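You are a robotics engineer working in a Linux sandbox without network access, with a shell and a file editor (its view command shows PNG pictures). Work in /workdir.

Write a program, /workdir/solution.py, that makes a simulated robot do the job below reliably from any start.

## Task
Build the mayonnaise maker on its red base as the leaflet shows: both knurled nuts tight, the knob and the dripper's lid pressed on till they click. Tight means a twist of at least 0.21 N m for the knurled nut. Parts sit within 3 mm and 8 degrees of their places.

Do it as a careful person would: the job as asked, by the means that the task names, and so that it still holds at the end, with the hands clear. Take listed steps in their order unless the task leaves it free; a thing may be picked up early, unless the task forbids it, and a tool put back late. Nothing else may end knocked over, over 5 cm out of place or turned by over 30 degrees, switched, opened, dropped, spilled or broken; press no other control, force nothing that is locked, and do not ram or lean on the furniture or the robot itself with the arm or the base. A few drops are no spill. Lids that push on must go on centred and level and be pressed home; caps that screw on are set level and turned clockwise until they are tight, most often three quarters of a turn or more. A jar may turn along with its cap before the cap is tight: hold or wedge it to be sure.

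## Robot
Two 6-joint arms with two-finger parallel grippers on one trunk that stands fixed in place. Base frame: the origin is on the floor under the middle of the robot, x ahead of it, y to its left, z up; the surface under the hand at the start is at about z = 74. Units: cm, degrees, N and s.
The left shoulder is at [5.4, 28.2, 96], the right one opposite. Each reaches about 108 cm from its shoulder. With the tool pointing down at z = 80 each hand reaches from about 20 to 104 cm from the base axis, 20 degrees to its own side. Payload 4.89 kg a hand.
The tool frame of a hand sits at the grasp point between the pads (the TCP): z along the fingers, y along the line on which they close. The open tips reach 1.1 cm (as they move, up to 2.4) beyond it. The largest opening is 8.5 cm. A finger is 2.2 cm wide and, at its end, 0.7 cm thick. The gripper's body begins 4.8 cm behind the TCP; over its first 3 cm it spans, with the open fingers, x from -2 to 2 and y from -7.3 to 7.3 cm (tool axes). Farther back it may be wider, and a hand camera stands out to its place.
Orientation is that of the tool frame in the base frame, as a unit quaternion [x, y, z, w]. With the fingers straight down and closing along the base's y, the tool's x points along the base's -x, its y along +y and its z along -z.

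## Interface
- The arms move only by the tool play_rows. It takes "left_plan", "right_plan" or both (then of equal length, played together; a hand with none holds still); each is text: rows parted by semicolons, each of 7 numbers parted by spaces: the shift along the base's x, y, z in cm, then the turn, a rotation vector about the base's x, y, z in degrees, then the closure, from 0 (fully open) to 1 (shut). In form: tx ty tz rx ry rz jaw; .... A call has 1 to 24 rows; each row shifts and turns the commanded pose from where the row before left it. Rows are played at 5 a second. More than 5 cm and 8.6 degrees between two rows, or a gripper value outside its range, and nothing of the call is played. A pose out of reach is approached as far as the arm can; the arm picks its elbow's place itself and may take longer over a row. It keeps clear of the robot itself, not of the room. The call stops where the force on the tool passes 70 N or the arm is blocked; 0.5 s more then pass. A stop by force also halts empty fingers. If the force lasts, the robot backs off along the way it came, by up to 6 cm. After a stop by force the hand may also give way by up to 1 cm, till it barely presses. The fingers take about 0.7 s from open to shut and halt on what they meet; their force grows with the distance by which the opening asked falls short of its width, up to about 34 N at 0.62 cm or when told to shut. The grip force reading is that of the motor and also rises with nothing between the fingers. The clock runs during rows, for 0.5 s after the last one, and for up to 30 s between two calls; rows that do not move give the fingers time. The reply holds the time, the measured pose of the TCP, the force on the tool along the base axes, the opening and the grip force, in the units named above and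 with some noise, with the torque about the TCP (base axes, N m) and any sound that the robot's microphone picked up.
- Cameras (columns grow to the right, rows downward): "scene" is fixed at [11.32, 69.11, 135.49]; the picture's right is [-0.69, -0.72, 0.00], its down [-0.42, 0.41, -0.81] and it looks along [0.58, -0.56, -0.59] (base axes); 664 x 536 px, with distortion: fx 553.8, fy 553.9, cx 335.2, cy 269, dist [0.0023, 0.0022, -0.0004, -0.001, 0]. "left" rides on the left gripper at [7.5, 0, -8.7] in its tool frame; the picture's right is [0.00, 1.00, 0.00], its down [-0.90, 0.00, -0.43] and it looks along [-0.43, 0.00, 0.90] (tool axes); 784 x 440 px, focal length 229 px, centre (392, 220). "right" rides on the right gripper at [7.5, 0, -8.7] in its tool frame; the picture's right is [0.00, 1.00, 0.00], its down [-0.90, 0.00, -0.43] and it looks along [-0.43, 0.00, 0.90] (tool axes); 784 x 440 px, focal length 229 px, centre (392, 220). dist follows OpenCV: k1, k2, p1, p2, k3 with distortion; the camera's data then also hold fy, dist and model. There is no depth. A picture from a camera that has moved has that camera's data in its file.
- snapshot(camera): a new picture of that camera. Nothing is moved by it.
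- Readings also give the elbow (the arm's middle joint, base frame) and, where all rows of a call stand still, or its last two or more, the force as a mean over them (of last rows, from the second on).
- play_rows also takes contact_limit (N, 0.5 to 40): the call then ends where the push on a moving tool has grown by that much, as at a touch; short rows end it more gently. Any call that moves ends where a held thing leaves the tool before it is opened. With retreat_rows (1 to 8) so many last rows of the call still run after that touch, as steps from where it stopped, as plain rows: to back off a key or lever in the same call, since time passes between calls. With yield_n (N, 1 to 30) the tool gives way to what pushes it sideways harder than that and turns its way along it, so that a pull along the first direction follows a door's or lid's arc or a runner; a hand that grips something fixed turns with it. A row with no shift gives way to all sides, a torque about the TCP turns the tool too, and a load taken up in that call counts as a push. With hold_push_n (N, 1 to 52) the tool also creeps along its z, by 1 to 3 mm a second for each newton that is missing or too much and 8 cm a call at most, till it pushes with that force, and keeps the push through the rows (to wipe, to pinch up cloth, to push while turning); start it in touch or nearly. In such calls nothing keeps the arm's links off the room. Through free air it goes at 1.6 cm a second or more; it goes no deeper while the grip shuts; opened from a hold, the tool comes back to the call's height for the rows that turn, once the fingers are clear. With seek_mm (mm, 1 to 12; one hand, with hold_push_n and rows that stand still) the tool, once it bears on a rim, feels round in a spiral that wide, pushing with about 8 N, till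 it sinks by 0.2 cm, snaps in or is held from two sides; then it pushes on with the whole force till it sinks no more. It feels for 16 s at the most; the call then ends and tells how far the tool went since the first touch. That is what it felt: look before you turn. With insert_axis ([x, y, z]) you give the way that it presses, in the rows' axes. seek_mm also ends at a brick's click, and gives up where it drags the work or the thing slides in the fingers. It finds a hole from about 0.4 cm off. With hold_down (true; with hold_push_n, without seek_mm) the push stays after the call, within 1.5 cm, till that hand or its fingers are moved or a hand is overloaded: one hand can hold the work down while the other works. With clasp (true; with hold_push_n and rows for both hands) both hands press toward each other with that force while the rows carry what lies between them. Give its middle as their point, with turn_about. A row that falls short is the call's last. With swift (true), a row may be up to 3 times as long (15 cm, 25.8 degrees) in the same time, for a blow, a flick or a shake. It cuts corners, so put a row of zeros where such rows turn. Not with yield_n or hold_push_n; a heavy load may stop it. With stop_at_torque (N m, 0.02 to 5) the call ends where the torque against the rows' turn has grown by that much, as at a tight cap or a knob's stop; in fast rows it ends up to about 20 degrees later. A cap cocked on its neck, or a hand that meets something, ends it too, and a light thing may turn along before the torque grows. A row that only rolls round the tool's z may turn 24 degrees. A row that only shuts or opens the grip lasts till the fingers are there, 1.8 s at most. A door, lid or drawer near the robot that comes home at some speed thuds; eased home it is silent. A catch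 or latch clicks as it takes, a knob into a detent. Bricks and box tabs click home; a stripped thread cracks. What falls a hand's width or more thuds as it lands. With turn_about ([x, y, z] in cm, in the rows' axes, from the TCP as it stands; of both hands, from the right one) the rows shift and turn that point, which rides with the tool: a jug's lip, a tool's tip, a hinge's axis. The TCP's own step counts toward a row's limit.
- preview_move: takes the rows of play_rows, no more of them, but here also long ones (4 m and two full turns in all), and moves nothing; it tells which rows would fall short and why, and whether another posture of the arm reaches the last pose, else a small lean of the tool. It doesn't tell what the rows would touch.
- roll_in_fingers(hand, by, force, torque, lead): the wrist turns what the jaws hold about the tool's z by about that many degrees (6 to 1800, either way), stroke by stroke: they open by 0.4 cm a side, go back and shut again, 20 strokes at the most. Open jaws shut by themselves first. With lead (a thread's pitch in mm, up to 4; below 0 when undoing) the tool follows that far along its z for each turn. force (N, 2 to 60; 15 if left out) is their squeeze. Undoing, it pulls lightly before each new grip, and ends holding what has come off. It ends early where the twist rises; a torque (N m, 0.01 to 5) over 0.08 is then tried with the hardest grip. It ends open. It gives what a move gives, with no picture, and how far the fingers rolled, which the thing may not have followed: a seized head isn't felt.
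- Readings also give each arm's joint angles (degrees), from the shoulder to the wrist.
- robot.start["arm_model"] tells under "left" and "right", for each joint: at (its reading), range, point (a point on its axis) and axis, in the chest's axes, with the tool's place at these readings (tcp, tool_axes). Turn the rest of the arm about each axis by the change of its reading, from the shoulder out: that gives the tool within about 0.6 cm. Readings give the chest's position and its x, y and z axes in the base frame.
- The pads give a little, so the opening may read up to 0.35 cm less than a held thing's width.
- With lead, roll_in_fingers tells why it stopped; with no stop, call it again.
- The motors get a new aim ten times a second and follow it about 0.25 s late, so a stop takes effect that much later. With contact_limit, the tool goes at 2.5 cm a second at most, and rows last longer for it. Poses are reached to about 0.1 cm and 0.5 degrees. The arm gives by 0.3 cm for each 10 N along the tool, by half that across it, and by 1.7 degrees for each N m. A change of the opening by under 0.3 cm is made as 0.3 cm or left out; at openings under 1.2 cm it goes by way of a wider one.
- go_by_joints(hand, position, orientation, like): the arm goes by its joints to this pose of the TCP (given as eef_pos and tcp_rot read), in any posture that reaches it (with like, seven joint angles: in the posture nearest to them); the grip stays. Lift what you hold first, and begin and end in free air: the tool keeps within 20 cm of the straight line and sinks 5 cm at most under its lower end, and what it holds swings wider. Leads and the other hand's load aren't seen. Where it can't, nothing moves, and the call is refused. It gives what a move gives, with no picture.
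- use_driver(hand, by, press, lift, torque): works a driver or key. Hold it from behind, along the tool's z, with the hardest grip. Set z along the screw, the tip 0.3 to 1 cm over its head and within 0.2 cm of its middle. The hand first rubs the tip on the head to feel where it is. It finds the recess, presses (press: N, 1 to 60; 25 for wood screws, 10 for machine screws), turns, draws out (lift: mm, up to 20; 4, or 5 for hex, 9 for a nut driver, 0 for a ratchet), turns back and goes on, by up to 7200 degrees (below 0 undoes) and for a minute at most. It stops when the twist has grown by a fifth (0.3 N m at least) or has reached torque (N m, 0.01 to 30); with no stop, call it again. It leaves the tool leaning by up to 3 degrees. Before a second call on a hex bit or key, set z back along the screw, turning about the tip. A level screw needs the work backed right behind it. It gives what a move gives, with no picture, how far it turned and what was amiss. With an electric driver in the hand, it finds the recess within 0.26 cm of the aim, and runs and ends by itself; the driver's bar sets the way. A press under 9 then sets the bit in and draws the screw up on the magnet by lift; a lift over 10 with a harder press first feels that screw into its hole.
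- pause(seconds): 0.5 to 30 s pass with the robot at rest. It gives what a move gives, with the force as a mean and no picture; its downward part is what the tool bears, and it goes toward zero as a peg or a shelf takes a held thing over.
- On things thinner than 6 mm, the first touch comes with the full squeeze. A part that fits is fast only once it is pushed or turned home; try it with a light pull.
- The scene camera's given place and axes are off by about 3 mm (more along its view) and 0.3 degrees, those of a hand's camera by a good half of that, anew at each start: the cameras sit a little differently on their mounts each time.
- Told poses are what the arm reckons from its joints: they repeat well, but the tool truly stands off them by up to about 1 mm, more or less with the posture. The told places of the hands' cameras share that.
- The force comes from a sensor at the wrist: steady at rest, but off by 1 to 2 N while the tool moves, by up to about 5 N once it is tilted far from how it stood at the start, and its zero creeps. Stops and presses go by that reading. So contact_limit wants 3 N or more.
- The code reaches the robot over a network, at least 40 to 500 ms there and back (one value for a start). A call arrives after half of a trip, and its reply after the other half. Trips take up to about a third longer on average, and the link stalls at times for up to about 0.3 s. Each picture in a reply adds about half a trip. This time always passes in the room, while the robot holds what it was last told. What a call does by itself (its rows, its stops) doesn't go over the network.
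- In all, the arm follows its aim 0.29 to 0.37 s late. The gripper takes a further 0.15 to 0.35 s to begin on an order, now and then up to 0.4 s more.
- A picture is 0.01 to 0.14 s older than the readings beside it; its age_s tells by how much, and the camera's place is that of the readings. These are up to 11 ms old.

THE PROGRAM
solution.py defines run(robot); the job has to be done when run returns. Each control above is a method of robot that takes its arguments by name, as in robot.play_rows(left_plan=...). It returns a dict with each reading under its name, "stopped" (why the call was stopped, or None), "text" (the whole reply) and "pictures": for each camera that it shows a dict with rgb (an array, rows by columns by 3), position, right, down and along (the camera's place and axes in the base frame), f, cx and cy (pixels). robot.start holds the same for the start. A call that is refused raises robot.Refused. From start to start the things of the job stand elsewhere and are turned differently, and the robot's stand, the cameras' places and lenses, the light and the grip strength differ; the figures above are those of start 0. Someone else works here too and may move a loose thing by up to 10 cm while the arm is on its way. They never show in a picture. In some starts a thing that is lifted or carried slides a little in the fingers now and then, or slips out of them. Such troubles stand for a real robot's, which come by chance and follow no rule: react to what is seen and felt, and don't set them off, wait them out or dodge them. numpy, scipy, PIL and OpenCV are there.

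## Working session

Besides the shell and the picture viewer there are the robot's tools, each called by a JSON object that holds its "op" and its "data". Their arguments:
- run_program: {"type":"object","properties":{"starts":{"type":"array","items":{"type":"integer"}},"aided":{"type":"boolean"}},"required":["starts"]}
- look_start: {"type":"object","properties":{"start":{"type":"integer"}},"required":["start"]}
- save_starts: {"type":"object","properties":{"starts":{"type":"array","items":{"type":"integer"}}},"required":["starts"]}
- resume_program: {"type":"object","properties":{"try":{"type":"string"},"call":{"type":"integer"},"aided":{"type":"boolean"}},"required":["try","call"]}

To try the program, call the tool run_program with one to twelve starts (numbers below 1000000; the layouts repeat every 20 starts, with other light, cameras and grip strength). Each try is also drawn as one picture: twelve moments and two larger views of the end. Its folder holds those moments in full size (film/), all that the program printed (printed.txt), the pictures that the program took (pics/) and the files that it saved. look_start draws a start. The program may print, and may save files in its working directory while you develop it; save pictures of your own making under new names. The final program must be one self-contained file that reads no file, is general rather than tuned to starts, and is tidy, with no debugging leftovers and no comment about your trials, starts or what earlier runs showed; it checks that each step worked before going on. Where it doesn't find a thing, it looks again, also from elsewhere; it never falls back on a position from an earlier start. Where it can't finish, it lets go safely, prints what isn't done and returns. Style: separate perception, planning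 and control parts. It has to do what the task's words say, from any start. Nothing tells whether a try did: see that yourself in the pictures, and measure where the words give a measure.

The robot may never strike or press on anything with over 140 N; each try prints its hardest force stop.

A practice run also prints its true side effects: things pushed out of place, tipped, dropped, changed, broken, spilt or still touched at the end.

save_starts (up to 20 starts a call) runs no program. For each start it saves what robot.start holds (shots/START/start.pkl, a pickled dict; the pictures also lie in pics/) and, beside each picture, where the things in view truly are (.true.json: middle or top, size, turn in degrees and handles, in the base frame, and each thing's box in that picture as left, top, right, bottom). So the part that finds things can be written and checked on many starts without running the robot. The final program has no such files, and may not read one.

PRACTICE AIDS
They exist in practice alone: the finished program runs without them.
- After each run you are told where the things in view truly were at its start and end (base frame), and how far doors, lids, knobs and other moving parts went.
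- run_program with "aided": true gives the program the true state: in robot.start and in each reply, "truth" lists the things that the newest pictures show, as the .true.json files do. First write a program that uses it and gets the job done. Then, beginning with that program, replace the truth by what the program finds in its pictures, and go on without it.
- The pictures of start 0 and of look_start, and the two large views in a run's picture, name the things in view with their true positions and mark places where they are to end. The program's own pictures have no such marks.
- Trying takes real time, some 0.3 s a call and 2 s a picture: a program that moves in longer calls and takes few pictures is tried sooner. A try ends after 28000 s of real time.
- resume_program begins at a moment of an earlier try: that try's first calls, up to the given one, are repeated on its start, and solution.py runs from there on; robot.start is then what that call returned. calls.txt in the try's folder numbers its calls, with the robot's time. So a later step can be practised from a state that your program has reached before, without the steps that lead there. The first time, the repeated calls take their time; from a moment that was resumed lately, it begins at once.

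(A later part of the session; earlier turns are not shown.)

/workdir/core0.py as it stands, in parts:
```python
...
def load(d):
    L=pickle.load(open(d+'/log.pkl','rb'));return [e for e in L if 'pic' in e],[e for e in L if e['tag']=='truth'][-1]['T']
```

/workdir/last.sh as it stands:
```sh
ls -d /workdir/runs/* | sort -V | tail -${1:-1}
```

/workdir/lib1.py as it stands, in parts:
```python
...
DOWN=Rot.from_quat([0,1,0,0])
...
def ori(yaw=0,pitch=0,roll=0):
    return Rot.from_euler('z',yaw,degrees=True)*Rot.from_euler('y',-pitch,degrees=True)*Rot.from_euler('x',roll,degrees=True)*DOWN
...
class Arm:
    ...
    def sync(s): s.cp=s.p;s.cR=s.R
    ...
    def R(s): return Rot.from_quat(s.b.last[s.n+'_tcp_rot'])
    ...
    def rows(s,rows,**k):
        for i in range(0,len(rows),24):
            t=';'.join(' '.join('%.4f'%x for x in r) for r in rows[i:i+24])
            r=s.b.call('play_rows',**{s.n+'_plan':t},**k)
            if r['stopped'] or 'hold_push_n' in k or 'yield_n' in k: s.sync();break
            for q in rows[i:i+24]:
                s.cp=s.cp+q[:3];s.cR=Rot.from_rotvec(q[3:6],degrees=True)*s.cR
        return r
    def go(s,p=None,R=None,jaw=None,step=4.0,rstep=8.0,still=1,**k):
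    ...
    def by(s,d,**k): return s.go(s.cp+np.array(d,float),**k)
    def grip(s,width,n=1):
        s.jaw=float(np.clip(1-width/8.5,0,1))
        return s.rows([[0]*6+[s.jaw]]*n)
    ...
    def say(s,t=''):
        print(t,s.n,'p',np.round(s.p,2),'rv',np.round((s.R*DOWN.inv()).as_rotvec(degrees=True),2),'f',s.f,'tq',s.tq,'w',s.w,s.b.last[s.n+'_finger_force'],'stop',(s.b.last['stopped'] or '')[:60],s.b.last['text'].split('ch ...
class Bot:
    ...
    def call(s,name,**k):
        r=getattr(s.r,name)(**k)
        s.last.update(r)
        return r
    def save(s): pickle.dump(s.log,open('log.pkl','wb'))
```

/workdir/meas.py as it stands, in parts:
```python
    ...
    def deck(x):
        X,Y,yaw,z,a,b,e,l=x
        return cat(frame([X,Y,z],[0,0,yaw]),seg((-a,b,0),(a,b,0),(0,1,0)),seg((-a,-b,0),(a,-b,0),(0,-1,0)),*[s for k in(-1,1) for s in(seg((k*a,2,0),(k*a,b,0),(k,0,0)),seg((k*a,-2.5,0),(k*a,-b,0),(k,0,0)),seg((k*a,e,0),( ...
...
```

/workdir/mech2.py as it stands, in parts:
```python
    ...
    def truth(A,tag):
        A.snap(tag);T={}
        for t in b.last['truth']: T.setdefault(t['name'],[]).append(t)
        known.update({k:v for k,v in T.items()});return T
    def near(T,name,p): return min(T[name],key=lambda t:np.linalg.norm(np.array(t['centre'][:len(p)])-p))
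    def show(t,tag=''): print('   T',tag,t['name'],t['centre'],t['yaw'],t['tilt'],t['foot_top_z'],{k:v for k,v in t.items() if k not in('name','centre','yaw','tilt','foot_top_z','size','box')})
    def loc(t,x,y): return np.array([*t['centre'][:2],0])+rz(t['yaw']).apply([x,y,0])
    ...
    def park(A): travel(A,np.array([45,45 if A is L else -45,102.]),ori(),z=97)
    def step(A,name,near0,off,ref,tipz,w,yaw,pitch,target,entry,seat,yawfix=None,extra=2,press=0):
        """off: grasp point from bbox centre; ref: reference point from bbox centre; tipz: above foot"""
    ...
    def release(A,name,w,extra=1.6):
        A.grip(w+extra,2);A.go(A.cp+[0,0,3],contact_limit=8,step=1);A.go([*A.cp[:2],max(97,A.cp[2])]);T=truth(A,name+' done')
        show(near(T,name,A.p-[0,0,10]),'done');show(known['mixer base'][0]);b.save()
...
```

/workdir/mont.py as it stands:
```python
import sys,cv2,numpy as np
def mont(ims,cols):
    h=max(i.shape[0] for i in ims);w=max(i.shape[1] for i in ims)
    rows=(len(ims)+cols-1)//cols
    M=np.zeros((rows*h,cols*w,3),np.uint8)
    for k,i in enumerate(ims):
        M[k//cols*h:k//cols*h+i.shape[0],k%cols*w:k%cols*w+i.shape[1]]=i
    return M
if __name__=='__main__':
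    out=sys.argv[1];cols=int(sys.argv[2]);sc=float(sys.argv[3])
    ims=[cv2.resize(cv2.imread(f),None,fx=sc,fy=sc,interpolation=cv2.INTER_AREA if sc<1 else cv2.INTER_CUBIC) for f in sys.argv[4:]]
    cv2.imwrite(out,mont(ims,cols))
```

```bash
cd /workdir; tail -2 runs/009_start0/calls.txt | cut -c1-200; python - <<'EOF'
head=open('mech_head.py').read()
open('mech2.py','w').write(head+'''    R.go([66,-10,108],ori(0,15));truth(R,'survey');T0=dict(known);park(R);L.go([62,25,108],ori(0,15));truth(L,'survey');T0={**known,**T0};known.update(T0);park(L)
    def txt(): print('   >>',b.last['text'].split('chest axes')[-1].split('\\n',1)[-1][-400:])
    def press(A,name,xy,top,N):
        A.go([*xy,top+2.4+1],ori(0),jaw=1);A.grip(0,2);A.go([*xy,top+2.4-.8],step=.2,contact_limit=4,still=0);A.say('touch')
        for n in N:
            A.rows([[0]*6+[1]]*10,hold_push_n=n);A.say('pressed %d'%n);txt();T=truth(A,name+' pressed');show(near(T,name,A.p))
        A.go(A.cp+[0,0,4]);T=truth(A,name+' after');show(near(T,name,A.p));b.save()
    known['knurled nut']=[dict(name='knurled nut',centre=[65.6,-15.7,76.0],yaw=-105,tilt=0,foot_top_z=[75.2,76.8])]
    u,w=step(R,'knurled nut',[65.6,-15.7],(0,0),(0,0),.3,2.8,0,0,rod(8.5),90.6,89.4)
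    for i in range(3):
        r=b.call('roll_in_fingers',hand='right',by=1800,force=15,torque=.3,lead=1.25);R.sync();R.jaw=1-R.w/8.5;R.say('rolled')
        T=truth(R,'rolled');show(near(T,'knurled nut',R.p));show(T['mixer base'][0]);show(T['top bridge'][0])
        if r['stopped']: break
    release(R,'knurled nut',w,1.4)
    known.update({k:T0[k] for k in('oil dripper','dripper lid','crank arm','crank knob')})
    u,w=step(R,'oil dripper',[84,-14],(0,0),(0,0),4.6,3.2,0,20,deck(0,-4.4),85.9,83.5);release(R,'oil dripper',w);park(R)
    known['dripper lid']=T0['dripper lid']
    drip=lambda K:(loc(K['oil dripper'][0],0,0),0)
    top=known['oil dripper'][0]['foot_top_z'][1]
    u,w=step(L,'dripper lid',[69,28],(0,0),(0,0),.9,3.2,0,0,drip,top,top-.8);txt();release(L,'dripper lid',w)
    t=known['dripper lid'][0];press(L,'dripper lid',t['centre'][:2],t['foot_top_z'][1],(10,20,30,45));park(L)
    known['crank arm']=T0['crank arm']
    def shaft(K): g=K['drive gear'][0];return loc(g,0,0),g['yaw']
    u,w=step(R,'crank arm',[55,-10],(-.5,0),(-1.65,0),.2,1.7,lambda t:t['yaw'],0,shaft,91.0,89.4,same);release(R,'crank arm',w)
    known['crank knob']=T0['crank knob']
    pin=lambda K:(loc(K['crank arm'][0],1.75,0),0)
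    top=known['crank arm'][0]['foot_top_z'][1]
    u,w=step(R,'crank knob',[45,-14],(0,0),(0,0),1.2,1.8,0,0,pin,top,top-1.5);txt();release(R,'crank knob',w)
    t=known['crank knob'][0];press(R,'crank knob',t['centre'][:2],t['foot_top_z'][1],(10,20,30,45));park(R)
''')
EOF
cat lib1.py mech2.py > solution.py
```

```text
270 529.5 s play_rows
271 529.6 s snapshot
```

{"op": "resume_program", "data": {"try": "009_start0", "call": 271, "aided": true}}

```text
start 0: the program ran to its end; ended at 926 s after 179 calls; force stops 0; side effects: none; picture: runs/010_start0/film.png
truly, at the start (base frame, cm): mixer base middle [64.6, 10.6, 82.3], turned -91.0 degrees; mixing bowl middle [75.2, 40.8, 78.1], turned -82.0 degrees; gear deck middle [55.6, 37.9, 75.0], turned -68.0 degrees; geared beater middle [89.8, -4.8, 80.8], turned -121.0 degrees; geared beater middle [86.7, -9.9, 80.8], turned -121.0 degrees; drive gear middle [47.2, -2.9, 76.5], turned -61.0 degrees; top bridge middle [78.8, 13.0, 74.5], turned -93.0 degrees; crank arm middle [55.5, -9.9, 75.2], turned -56.0 degrees; oil dripper middle [83.9, -14.6, 85.3], turned -121.0 degrees; tall pillar middle [70.6, -16.5, 79.4], turned -105.0 degrees; short spacer middle [73.2, -6.9, 76.4], turned -105.0 degrees; tall pillar middle [69.2, -21.3, 79.4], turned -105.0 degrees; short spacer middle [71.9, -11.7, 76.4], turned -105.0 degrees; crank knob middle [45.6, -14.4, 75.6], turned -66.0 degrees; dripper lid middle [68.9, 27.9, 74.9], turned -78.0 degrees; knurled nut middle [67.7, -8.0, 76.0], turned -105.0 degrees
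truly, at the end (base frame, cm): mixer base middle [64.6, 10.6, 82.3], turned -91.0 degrees; mixing bowl middle [64.7, 10.5, 79.7], turned -90.0 degrees; gear deck middle [64.4, 10.6, 85.7], turned -91.0 degrees; geared beater middle [63.5, 12.9, 82.7], turned -120.0 degrees; geared beater middle [63.4, 8.4, 82.7], turned -121.0 degrees; drive gear middle [66.8, 10.6, 88.4], turned -84.0 degrees; top bridge middle [65.5, 10.6, 88.9], turned -91.0 degrees; crank arm middle [67.0, 8.9, 90.7], turned -83.0 degrees; oil dripper middle [60.2, 10.7, 87.2], turned -119.0 degrees; tall pillar middle [64.7, 19.1, 80.4], turned -105.0 degrees; short spacer middle [64.7, 19.1, 87.1], turned -106.0 degrees; tall pillar middle [64.5, 2.1, 80.4], turned -105.0 degrees; short spacer middle [64.4, 2.1, 87.1], turned -105.0 degrees; crank knob middle [67.2, 7.1, 92.1], turned -70.0 degrees; dripper lid middle [60.2, 10.7, 90.7], turned -78.0 degrees; knurled nut middle [64.7, 19.1, 90.2], turned -124.0 degrees
 mixer base [64.6, 10.6, 82.3] -91.0 0 [74.0, 90.6] {}
touch right p [67.2   7.08 96.22] rv [-0.23 -0.11  0.  ] f [-1.3 -0.1  1.9] tq [ 0.02 -0.16  0.04] w 0.0 26.8 stop stopped in row 8 (right hand): the force on the tool changed stopped in row 8 (right hand): the force on the tool changed by as much as was asked; the commanded pose now lies on the row's line, as far along as the tool got
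pressed 10 right p [67.19  7.1  96.17] rv [ 0.   -0.23  0.  ] f [-1.4  0.3  9.7] tq [ 0.01 -0.18  0.03] w 0.0 26.7 stop  
   >> : [[1.0, 0.0, 0.0002], [0.0, 1.0, 0.0], [-0.0002, 0.0, 1.0]]
   T  crank knob [67.2, 7.1, 92.1] -70.0 2 [90.5, 93.8] {}
pressed 20 right p [67.21  7.08 96.06] rv [ 0.23 -0.46  0.  ] f [-2.1 -0.5 20.8] tq [ 0.11 -0.2   0.04] w 0.0 23.7 stop  heard: snap
   >> heard: snap
   T  crank knob [67.2, 7.1, 92.0] -70.0 3 [90.4, 93.7] {}
pressed 30 right p [67.22  7.08 96.05] rv [ 0.34 -0.57  0.  ] f [-3.5 -1.5 29.9] tq [ 0.09 -0.18  0.05] w 0.0 24.1 stop  
   >> : [[1.0, 0.0, 0.0007], [0.0, 1.0, 0.0001], [-0.0007, -0.0001, 1.0]]
   T  crank knob [67.2, 7.1, 92.0] -70.0 3 [90.4, 93.7] {}
pressed 45 right p [67.24  7.08 96.04] rv [ 0.34 -0.8   0.  ] f [-5.1 -2.7 44.6] tq [ 0.04 -0.07  0.05] w 0.0 24.0 stop  
   >> : [[1.0, 0.0, 0.0011], [0.0, 1.0, 0.0002], [-0.0011, -0.0002, 1.0]]
   T  crank knob [67.2, 7.1, 92.0] -70.0 3 [90.4, 93.7] {}
lag [0.07 0.05 2.4 ] chest axes: [[1.0, 0.0, -0.0001], [0.0, 1.0, 0.0], [0.0001, 0.0, 1.0]]
lag [0.08 0.05 2.4 ] chest axes: [[1.0, 0.0, -0.0001], [0.0, 1.0, 0.0], [0.0001, 0.0, 1.0]]
lag [0.08 0.05 2.4 ] chest axes: [[1.0, 0.0, -0.0001], [0.0, 1.0, 0.0], [0.0001, 0.0, 1.0]]
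   T  crank knob [67.2, 7.1, 92.1] -70.0 3 [90.4, 93.7] {}
lag [0.07 0.05 2.37] chest axes: [[1.0, 0.0, 0.0], [0.0, 1.0, 0.0], [0.0, 0.0, 1.0]]
lag [0.06 0.04 2.37] chest axes: [[1.0, 0.0, 0.0], [0.0, 1.0, 0.0], [0.0, 0.0, 1.0]]
lag [0.06 0.05 2.37] chest axes: [[1.0, 0.0, 0.0], [0.0, 1.0, 0.0], [0.0, 0.0, 1.0]]
lag [ 0.05 -0.03  2.45] chest axes: [[1.0, -0.0001, 0.0], [0.0001, 1.0, 0.0], [0.0, 0.0, 1.0]]
lag [ 0.01 -0.05  2.43] chest axes: [[1.0, -0.0001, 0.0], [0.0001, 1.0, 0.0], [0.0, 0.0, 1.0]]
lag [ 0.01 -0.05  2.43] chest axes: [[1.0, -0.0001, 0.0], [0.0001, 1.0, 0.0], [0.0, 0.0, 1.0]]
lag [ 0.01 -0.05  2.43] chest axes: [[1.0, 0.0, 0.0], [0.0, 1.0, 0.0], [0.0, 0.0, 1.0]]
lag [ 0.01 -0.05  2.43] chest axes: [[1.0, 0.0, 0.0], [0.0, 1.0, 0.0], [0.0, 0.0, 1.0]]
lag [ 0.01 -0.05  2.43] chest axes: [[1.0, 0.0, 0.0], [0.0, 1.0, 0.0], [0.0, 0.0, 1.0]]
```

```bash
cd /workdir; cut -c1-230 $(sh last.sh)/printed.txt | grep -v 'in hand \(over0\|gripped\|lifted\)' | grep -v '^lag\|mixer base\|^entered\|^reach' | head -90
```

```text
===== knurled nut right t 542.4
MOVED [65.6, -15.7, 76.0] [65.6, -15.6, 76.0]
gripped right p [ 65.69 -15.59  77.78] rv [ 0.11 -0.11  0.23] f [-1.4 -0.5  0.8] tq [ 0.07 -0.18  0.02] w 2.68 33.8 stop  
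  in hand over1 [ 0.09 -0.03  1.81] yaw -105.2 tilt 0 w 2.68
down, foot 90.40 want 89.40 right p [64.56  2.04 93.04] rv [ 0.23 -0.23  0.23] f [-0.9 -0.2  1. ] tq [ 0.02 -0.14  0.01] w 2.68 33.7 stop stopped in row 6 (right hand): the force on the tool changed stopped in row 6 (right hand): 
  in hand down [ 0.07 -0.05  1.74] yaw -105.2 tilt 0 w 2.68
   T  knurled nut [64.5, 2.0, 91.3] -105.0 0 [90.5, 92.1] {}
rolled right p [64.38  2.05 92.74] rv [   0.55   -0.69 -119.49] f [-1.2  0.5  0.5] tq [-0.05 -0.16  0.02] w 4.08 0.1 stop  fingers rolled: 1020.0
strokes: 7
   T  knurled nut [64.4, 2.1, 90.6] -56.0 0 [89.8, 91.4] {}
   T  top bridge [65.5, 10.6, 88.9] -91.0 0 [88.4, 89.4] {}
rolled right p [64.44  2.07 92.46] rv [  -0.43    0.57 -129.07] f [-1.3  0.1  0.6] tq [ 0.   -0.19  0.01] w 4.15 0.0 stop  fingers rolled: 910.0
strokes: 6
   T  knurled nut [64.4, 2.1, 90.3] 116.0 0 [89.5, 91.1] {}
   T  top bridge [65.5, 10.6, 88.9] -91.0 0 [88.4, 89.4] {}
rolled right p [64.45  2.07 92.36] rv [ 0.12  0.69 20.28] f [-1.4 -0.4  0.7] tq [ 0.06 -0.2   0.01] w 4.12 0.0 stop the twist at the wrist rose to the torque asked for fingers rolled: 380.0
strokes: 5
stopped: the twist at the wrist rose to the torque asked for
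   T  knurled nut [64.4, 2.1, 90.2] 97.0 0 [89.4, 91.0] {}
   T  top bridge [65.5, 10.6, 88.9] -91.0 0 [88.4, 89.4] {}
   T done knurled nut [64.4, 2.1, 90.2] 97.0 0 [89.4, 91.0] {}
===== oil dripper right t 749.6
gripped right p [ 83.17 -14.58  89.19] rv [  0.   -20.04   0.12] f [-0.5  0.1  0.7] tq [ 0.02 -0.07  0.03] w 3.19 33.2 stop  
  in hand over1 [0.68 0.   3.83] yaw -119.1 tilt 0 w 3.19
down, foot 83.93 want 83.50 right p [59.54 10.7  91.07] rv [  0.   -20.04   0.12] f [-1.2  0.1  1.4] tq [-0.01 -0.18  0.02] w 3.19 34.3 stop stopped in row 5 (right hand): the force on the tool changed stopped in row 5 (right hand
  in hand down [ 0.61 -0.    3.9 ] yaw -119.1 tilt 0 w 3.19
   T  oil dripper [60.3, 10.7, 87.2] -119.0 0 [83.9, 90.5] {}
   T done oil dripper [60.3, 10.7, 87.2] -119.0 0 [83.9, 90.5] {}
===== dripper lid left t 778.9
gripped left p [68.91 27.9  77.14] rv [ 0.    0.   -0.11] f [1.2 0.3 1.1] tq [-0.04  0.17  0.  ] w 3.17 34.0 stop  
  in hand over1 [ 0.08 -0.02  2.19] yaw -77.9 tilt 0 w 3.17
down, foot 89.78 want 89.70 left p [60.35 10.72 92.98] rv [ 0.    0.11 -0.11] f [ 0.7 -0.3  1.6] tq [0.04 0.15 0.  ] w 3.17 34.3 stop stopped in row 2 (left hand): the force on the tool changed  stopped in row 2 (left hand): the f
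  in hand down [ 0.05 -0.02  2.18] yaw -77.9 tilt 0 w 3.17
   T  dripper lid [60.3, 10.7, 90.8] -78.0 0 [89.8, 91.7] {}
   >> taken
   T done dripper lid [60.3, 10.7, 90.8] -78.0 0 [89.8, 91.7] {}
touch left p [60.4  10.71 94.07] rv [ 0.    0.   -0.11] f [ 0.7 -0.3  1.9] tq [ 0.03  0.11 -0.01] w 0.0 23.6 stop stopped in row 8 (left hand): the force on the tool changed  stopped in row 8 (left hand): the force on the tool cha
pressed 10 left p [60.41 10.69 94.04] rv [-0.11  0.   -0.11] f [-1.2  0.3  9.8] tq [ 0.05  0.15 -0.01] w 0.0 23.7 stop  
   >> : [[1.0, 0.0, 0.0002], [0.0, 1.0, 0.0], [-0.0002, 0.0, 1.0]]
   T  dripper lid [60.3, 10.7, 90.8] -78.0 0 [89.8, 91.7] {}
pressed 20 left p [60.42 10.69 93.94] rv [-0.11  0.   -0.11] f [-3.   0.8 20.1] tq [0.16 0.3  0.  ] w 0.0 24.3 stop  heard: snap
   >> heard: snap
   T  dripper lid [60.3, 10.7, 90.7] -78.0 0 [89.7, 91.6] {}
pressed 30 left p [60.43 10.67 93.93] rv [-0.11 -0.11 -0.11] f [-4.6  1.4 30.7] tq [0.19 0.39 0.  ] w 0.0 23.5 stop  
   >> : [[1.0, 0.0, 0.0007], [0.0, 1.0, 0.0], [-0.0007, 0.0, 1.0]]
   T  dripper lid [60.3, 10.7, 90.7] -78.0 0 [89.7, 91.6] {}
pressed 45 left p [60.43 10.67 93.92] rv [-0.23 -0.34 -0.11] f [-6.2  1.6 45.3] tq [0.17 0.49 0.  ] w 0.0 24.4 stop  
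   >> : [[1.0, 0.0, 0.0011], [0.0, 1.0, 0.0001], [-0.0011, -0.0001, 1.0]]
   T  dripper lid [60.3, 10.6, 90.7] -78.0 0 [89.7, 91.6] {}
   T  dripper lid [60.2, 10.7, 90.7] -78.0 0 [89.7, 91.6] {}
===== crank arm right t 837.1
gripped right p [55.25 -9.46 76.61] rv [ -0.12   0.   -55.95] f [-0.9 -0.3  0.4] tq [ 0.05 -0.14  0.03] w 1.73 33.4 stop  
  in hand over1 [-0.53 -0.02  1.4 ] yaw -1.0 tilt 0 w 1.73
down, foot 89.63 want 89.40 right p [66.97  9.46 92.23] rv [  0.13  -0.13 -84.  ] f [-1.2 -1.   1. ] tq [ 0.15 -0.19  0.03] w 1.73 34.1 stop stopped in row 3 (right hand): the force on the tool changed stopped in row 3 (right hand
  in hand down [-0.56 -0.03  1.43] yaw -1.0 tilt 0 w 1.73
   T  crank arm [67.0, 8.9, 90.8] -85.0 0 [89.6, 92.0] {}
   T done crank arm [67.0, 8.9, 90.7] -85.0 3 [89.4, 92.1] {}
===== crank knob right t 860.9
gripped right p [ 45.63 -14.43  77.56] rv [ 0.   -0.11  0.  ] f [-1.4 -0.4  0.7] tq [ 0.07 -0.22  0.03] w 1.84 33.7 stop  
  in hand over1 [ 0.02 -0.01  1.93] yaw -66.0 tilt 0 w 1.84
down, foot 90.56 want 90.60 right p [67.24  7.19 94.16] rv [-0.11 -0.11  0.  ] f [-1.5 -0.7  4.2] tq [ 0.07 -0.21  0.03] w 1.84 33.5 stop  
  in hand down [0.04 0.01 1.96] yaw -67.0 tilt 0 w 1.84
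   T  crank knob [67.2, 7.2, 92.2] -67.0 0 [90.6, 93.8] {}
   >> taken
   T done crank knob [67.2, 7.1, 92.2] -70.0 3 [90.5, 93.8] {}
touch right p [67.2   7.08 96.22] rv [-0.23 -0.11  0.  ] f [-1.3 -0.1  1.9] tq [ 0.02 -0.16  0.04] w 0.0 26.8 stop stopped in row 8 (right hand): the force on the tool changed stopped in row 8 (right hand): the force on the tool c
pressed 10 right p [67.19  7.1  96.17] rv [ 0.   -0.23  0.  ] f [-1.4  0.3  9.7] tq [ 0.01 -0.18  0.03] w 0.0 26.7 stop  
   >> : [[1.0, 0.0, 0.0002], [0.0, 1.0, 0.0], [-0.0002, 0.0, 1.0]]
   T  crank knob [67.2, 7.1, 92.1] -70.0 2 [90.5, 93.8] {}
pressed 20 right p [67.21  7.08 96.06] rv [ 0.23 -0.46  0.  ] f [-2.1 -0.5 20.8] tq [ 0.11 -0.2   0.04] w 0.0 23.7 stop  heard: snap
   >> heard: snap
   T  crank knob [67.2, 7.1, 92.0] -70.0 3 [90.4, 93.7] {}
pressed 30 right p [67.22  7.08 96.05] rv [ 0.34 -0.57  0.  ] f [-3.5 -1.5 29.9] tq [ 0.09 -0.18  0.05] w 0.0 24.1 stop  
   >> : [[1.0, 0.0, 0.0007], [0.0, 1.0, 0.0001], [-0.0007, -0.0001, 1.0]]
   T  crank knob [67.2, 7.1, 92.0] -70.0 3 [90.4, 93.7] {}
pressed 45 right p [67.24  7.08 96.04] rv [ 0.34 -0.8   0.  ] f [-5.1 -2.7 44.6] tq [ 0.04 -0.07  0.05] w 0.0 24.0 stop  
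   >> : [[1.0, 0.0, 0.0011], [0.0, 1.0, 0.0002], [-0.0011, -0.0002, 1.0]]
   T  crank knob [67.2, 7.1, 92.0] -70.0 3 [90.4, 93.7] {}
   T  crank knob [67.2, 7.1, 92.1] -70.0 3 [90.4, 93.7] {}
```

```bash
cd /workdir; tail -1 runs/010_start0/calls.txt | cut -c1-200; python - <<'EOF'
head=open('mech_head.py').read()
open('mech2.py','w').write(head+'''    R.go([64.45,2.07,99],ori(60),jaw=.5);R.sync();R.go([64.45,2.07,92.3],contact_limit=6);R.say()
    for tq in (.35,.45,.6,.8):
        r=b.call('roll_in_fingers',hand='right',by=30,force=15,torque=tq,lead=1.25);R.sync();R.jaw=1-R.w/8.5;R.say('rolled %.2f'%tq)
        T=truth(R,'rolled');show(near(T,'knurled nut',R.p));show(T['mixer base'][0])
    b.save()
''')
open('mech3.py','w').write(head+'''    pass
''')
EOF
grep -n roll_in runs/010_start0/calls.txt; cat lib1.py mech2.py > solution.py
```

```text
450 926.2 s play_rows
260:260 401.2 s roll_in_fingers
262:262 455.9 s roll_in_fingers
264:264 509.9 s roll_in_fingers
266:266 524.3 s roll_in_fingers
299:299 631.7 s roll_in_fingers
301:301 697.0 s roll_in_fingers
303:303 744.9 s roll_in_fingers
```

{"op": "resume_program", "data": {"try": "010_start0", "call": 308, "aided": true}}

```text
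start 0: the program ran to its end; ended at 789 s after 10 calls; force stops 0; side effects: none; picture: runs/011_start0/film.png
truly, at the start (base frame, cm): mixer base middle [64.6, 10.6, 82.3], turned -91.0 degrees; mixing bowl middle [75.2, 40.8, 78.1], turned -82.0 degrees; gear deck middle [55.6, 37.9, 75.0], turned -68.0 degrees; geared beater middle [89.8, -4.8, 80.8], turned -121.0 degrees; geared beater middle [86.7, -9.9, 80.8], turned -121.0 degrees; drive gear middle [47.2, -2.9, 76.5], turned -61.0 degrees; top bridge middle [78.8, 13.0, 74.5], turned -93.0 degrees; crank arm middle [55.5, -9.9, 75.2], turned -56.0 degrees; oil dripper middle [83.9, -14.6, 85.3], turned -121.0 degrees; tall pillar middle [70.6, -16.5, 79.4], turned -105.0 degrees; short spacer middle [73.2, -6.9, 76.4], turned -105.0 degrees; tall pillar middle [69.2, -21.3, 79.4], turned -105.0 degrees; short spacer middle [71.9, -11.7, 76.4], turned -105.0 degrees; crank knob middle [45.6, -14.4, 75.6], turned -66.0 degrees; dripper lid middle [68.9, 27.9, 74.9], turned -78.0 degrees; knurled nut middle [67.7, -8.0, 76.0], turned -105.0 degrees
truly, at the end (base frame, cm): mixer base middle [64.6, 10.6, 82.3], turned -91.0 degrees; mixing bowl middle [64.6, 10.5, 79.7], turned -90.0 degrees; gear deck middle [64.4, 10.6, 85.7], turned -91.0 degrees; geared beater middle [63.5, 12.9, 82.7], turned -120.0 degrees; geared beater middle [63.4, 8.4, 82.7], turned -121.0 degrees; drive gear middle [66.8, 10.6, 88.4], turned -85.0 degrees; top bridge middle [65.5, 10.6, 88.9], turned -91.0 degrees; crank arm middle [55.5, -9.9, 75.2], turned -56.0 degrees; oil dripper middle [83.9, -14.6, 85.3], turned -119.0 degrees; tall pillar middle [64.7, 19.1, 80.4], turned -105.0 degrees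; tall pillar middle [64.4, 2.1, 80.4], turned -105.0 degrees; short spacer middle [64.4, 2.1, 87.1], turned -105.0 degrees; crank knob middle [45.6, -14.4, 75.6], turned -66.0 degrees; dripper lid middle [68.9, 27.9, 74.9], turned -78.0 degrees; knurled nut middle [64.7, 19.1, 90.2], turned -124.0 degrees; knurled nut middle [64.4, 2.1, 90.2], turned 96.0 degrees
 right p [64.46  2.07 92.31] rv [ 0.    0.12 59.9 ] f [-1.4 -0.2  1.3] tq [ 0.04 -0.2   0.02] w 4.12 0.0 stop  
rolled 0.35 right p [64.44  2.08 92.31] rv [ 0.    0.12 46.92] f [-1.2 -0.2  0.6] tq [ 0.04 -0.18  0.03] w 4.15 0.0 stop the twist at the wrist rose to the torque asked for fingers rolled: 7.0
strokes: 2
stopped: the twist at the wrist rose to the torque asked for
   T  knurled nut [64.4, 2.1, 90.2] 97.0 0 [89.4, 91.0] {}
   T  mixer base [64.6, 10.6, 82.3] -91.0 0 [74.0, 90.6] {}
rolled 0.45 right p [64.46  2.08 92.31] rv [ 0.    0.12 16.91] f [-1.4 -0.2  1.2] tq [ 0.04 -0.21  0.02] w 4.12 0.2 stop  fingers rolled: 30.0
strokes: 1
   T  knurled nut [64.4, 2.1, 90.2] 96.0 0 [89.4, 91.0] {}
   T  mixer base [64.6, 10.6, 82.3] -91.0 0 [74.0, 90.6] {}
rolled 0.60 right p [64.46  2.06 92.32] rv [  0.     0.11 -12.86] f [-1.3  0.   0.9] tq [ 0.02 -0.19  0.03] w 4.12 0.0 stop  fingers rolled: 30.0
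strokes: 1
   T  knurled nut [64.7, 19.1, 90.2] -124.0 0 [89.4, 91.0] {}
   T  mixer base [64.6, 10.6, 82.3] -91.0 0 [74.0, 90.6] {}
rolled 0.80 right p [64.46  2.05 92.32] rv [  0.     0.12 -43.07] f [-1.8  0.1  0.4] tq [ 0.   -0.26  0.03] w 4.12 0.1 stop  fingers rolled: 30.0
strokes: 1
   T  knurled nut [64.4, 2.1, 90.2] 96.0 0 [89.4, 91.0] {}
   T  mixer base [64.6, 10.6, 82.3] -91.0 0 [74.0, 90.6] {}
```

```bash
cd /workdir; python - <<'EOF'
head=open('mech_head.py').read()
open('mech2.py','w').write(head+'''    R.go([64.45,2.07,99],ori(60),jaw=.5);R.sync();R.go([64.45,2.07,92.3],contact_limit=6);R.grip(0,2);R.say()
    for i in range(14):
        R.rows([[0,0,0,0,0,-1.5,1]]+[[0]*6+[1]]*2);print(i,(R.R*DOWN.inv()).as_rotvec(degrees=True),R.tq,R.f)
        if i%4==1: T=truth(R,'rolled');show(near(T,'knurled nut',R.p));show(T['mixer base'][0])
    R.grip(4.2,2);R.by([0,0,8]);R.go([56,14,98],ori(0),jaw=1);R.go([55,18,77]);R.say()
    for i in range(12):
        R.rows([[.3,0,0,0,0,0,1]]+[[0]*6+[1]]*2) if i else R.go([59,18,77],contact_limit=3,step=.2);print(R.p,R.f)
        if i>4: break
    T=truth(R,'rolled');show(T['mixer base'][0])
''')
EOF
cat lib1.py mech2.py > solution.py
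```

```text
(no output)
```

{"op": "resume_program", "data": {"try": "010_start0", "call": 308, "aided": true}}

```text
start 0: the program ran to its end; ended at 793 s after 32 calls; force stops 0; side effects: sw base is still touched; picture: runs/012_start0/film.png
truly, at the start (base frame, cm): mixer base middle [64.6, 10.6, 82.3], turned -91.0 degrees; mixing bowl middle [75.2, 40.8, 78.1], turned -82.0 degrees; gear deck middle [55.6, 37.9, 75.0], turned -68.0 degrees; geared beater middle [89.8, -4.8, 80.8], turned -121.0 degrees; geared beater middle [86.7, -9.9, 80.8], turned -121.0 degrees; drive gear middle [47.2, -2.9, 76.5], turned -61.0 degrees; top bridge middle [78.8, 13.0, 74.5], turned -93.0 degrees; crank arm middle [55.5, -9.9, 75.2], turned -56.0 degrees; oil dripper middle [83.9, -14.6, 85.3], turned -121.0 degrees; tall pillar middle [70.6, -16.5, 79.4], turned -105.0 degrees; short spacer middle [73.2, -6.9, 76.4], turned -105.0 degrees; tall pillar middle [69.2, -21.3, 79.4], turned -105.0 degrees; short spacer middle [71.9, -11.7, 76.4], turned -105.0 degrees; crank knob middle [45.6, -14.4, 75.6], turned -66.0 degrees; dripper lid middle [68.9, 27.9, 74.9], turned -78.0 degrees; knurled nut middle [67.7, -8.0, 76.0], turned -105.0 degrees
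truly, at the end (base frame, cm): mixer base middle [65.1, 10.5, 82.3], turned -94.0 degrees; mixing bowl middle [65.1, 10.5, 79.7], turned -93.0 degrees; gear deck middle [64.9, 10.6, 85.7], turned -94.0 degrees; geared beater middle [64.0, 12.8, 82.7], turned -123.0 degrees; geared beater middle [63.8, 8.4, 82.7], turned -123.0 degrees; drive gear middle [67.3, 10.4, 88.4], turned -87.0 degrees; top bridge middle [66.0, 10.5, 88.9], turned -94.0 degrees; crank arm middle [55.5, -9.9, 75.2], turned -56.0 degrees; oil dripper middle [83.9, -14.6, 85.3], turned -119.0 degrees; tall pillar middle [65.7, 19.0, 80.4], turned -108.0 degrees; tall pillar middle [64.6, 2.1, 80.4], turned -108.0 degrees; short spacer middle [64.5, 2.1, 87.1], turned -108.0 degrees; crank knob middle [45.6, -14.4, 75.6], turned -66.0 degrees; dripper lid middle [68.9, 27.9, 74.9], turned -78.0 degrees; knurled nut middle [64.5, 2.1, 90.2], turned 93.0 degrees; peg board middle [68.8, -13.3, 75.5], turned -105.0 degrees
 right p [64.43  2.1  92.37] rv [ 0.12  0.24 59.75] f [-3.5  0.4  2.3] tq [-0.02 -0.17  0.04] w 2.76 33.3 stop  
0 [ 0.12   0.239 58.41 ] [ 0.09 -0.01  0.08] [-0.6  0.1  1.1]
1 [ 0.119  0.119 56.819] [ 0.05 -0.06  0.01] [-0.4  0.2  0.6]
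   T  knurled nut [64.4, 2.1, 90.2] 97.0 0 [89.4, 91.0] {}
   T  mixer base [64.6, 10.6, 82.3] -91.0 0 [74.0, 90.6] {}
2 [ 0.119  0.238 55.437] [-0.02 -0.17  0.08] [-2.1  0.   1.6]
3 [ 0.119  0.119 53.899] [ 0.09 -0.1   0.15] [-0.6 -0.2  0.5]
4 [ 0.     0.119 52.72 ] [-0.02 -0.21  0.18] [-1.   0.5  0.8]
5 [ 0.     0.119 51.439] [ 0.08 -0.07  0.22] [-0.6 -0.7  1.1]
   T  knurled nut [64.4, 2.1, 90.2] 97.0 0 [89.4, 91.0] {}
   T  mixer base [64.6, 10.6, 82.3] -91.0 0 [74.0, 90.6] {}
6 [ 0.118  0.118 49.902] [-0.06 -0.18  0.3 ] [-0.7 -0.4  1.1]
7 [ 0.118  0.    48.67 ] [ 0.16 -0.08  0.33] [-1.1 -0.5  1.2]
8 [ 0.236  0.118 47.134] [ 0.05 -0.08  0.36] [-0.7 -0.2  0.6]
9 [ 0.118  0.    45.645] [ 0.11 -0.11  0.3 ] [-1.  -0.1  0.2]
   T  knurled nut [64.4, 2.1, 90.2] 96.0 0 [89.4, 91.0] {}
   T  mixer base [64.6, 10.6, 82.3] -91.0 0 [74.0, 90.6] {}
10 [ 0.235  0.117 44.05 ] [ 0.21 -0.09  0.29] [-1.  -0.3  0.6]
11 [ 0.234  0.117 42.305] [ 0.19 -0.14  0.27] [-1.5 -0.6  0.8]
12 [ 0.234  0.117 40.965] [ 0.05 -0.27  0.37] [-1.6 -0.2  1. ]
13 [ 0.234  0.    39.408] [-0.09 -0.25  0.27] [-1.  -0.2  0.7]
   T  knurled nut [64.4, 2.1, 90.2] 96.0 0 [89.4, 91.0] {}
   T  mixer base [64.6, 10.6, 82.3] -91.0 0 [74.0, 90.6] {}
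 right p [54.97 17.99 77.04] rv [-0.11  0.11  0.11] f [-1.6  0.   0.5] tq [ 0.02 -0.23  0.02] w 0.0 27.7 stop  
[57.12 18.   76.96] [-2.2  0.3  0.6]
[57.14 18.   76.98] [-9.6 -1.   0.7]
[57.27 18.06 77.03] [-14.2  -2.3   3.2]
[57.57 18.14 77.1 ] [-16.2  -0.5   5.2]
[57.72 18.17 77.14] [-17.5   0.6   5.9]
[58.04 18.19 77.22] [-19.2   0.    7.2]
   T  mixer base [65.1, 10.5, 82.3] -94.0 0 [74.0, 90.6] {}
```

```bash
cd /workdir; rm v/a.png; python -c "
import pickle,cv2,numpy as np
from mont import mont
L=pickle.load(open('runs/008_start0/log.pkl','rb'))+pickle.load(open('runs/010_start0/log.pkl','rb'))
ims=[];seen=set()
for n in ['tall pillar','geared beater','short spacer','knurled nut','oil dripper','dripper lid','crank arm','crank knob']:
  for k in ('gripped','over1'):
    e=[e for e in L if e['tag']==n+' '+k][0]
    o=e['pic']['rgb'][...,::-1].copy();o=cv2.resize(o[150:340,322:462],None,fx=2.4,fy=2.4,interpolation=cv2.INTER_CUBIC);o=np.clip(o*1.3,0,255).astype(np.uint8);cv2.putText(o,e['tag'],(4,16),0,.55,(0,255,255),1);ims.append(o)
cv2.imwrite('v/a.png',mont(ims,6))
"
```

```text
(no output)
```

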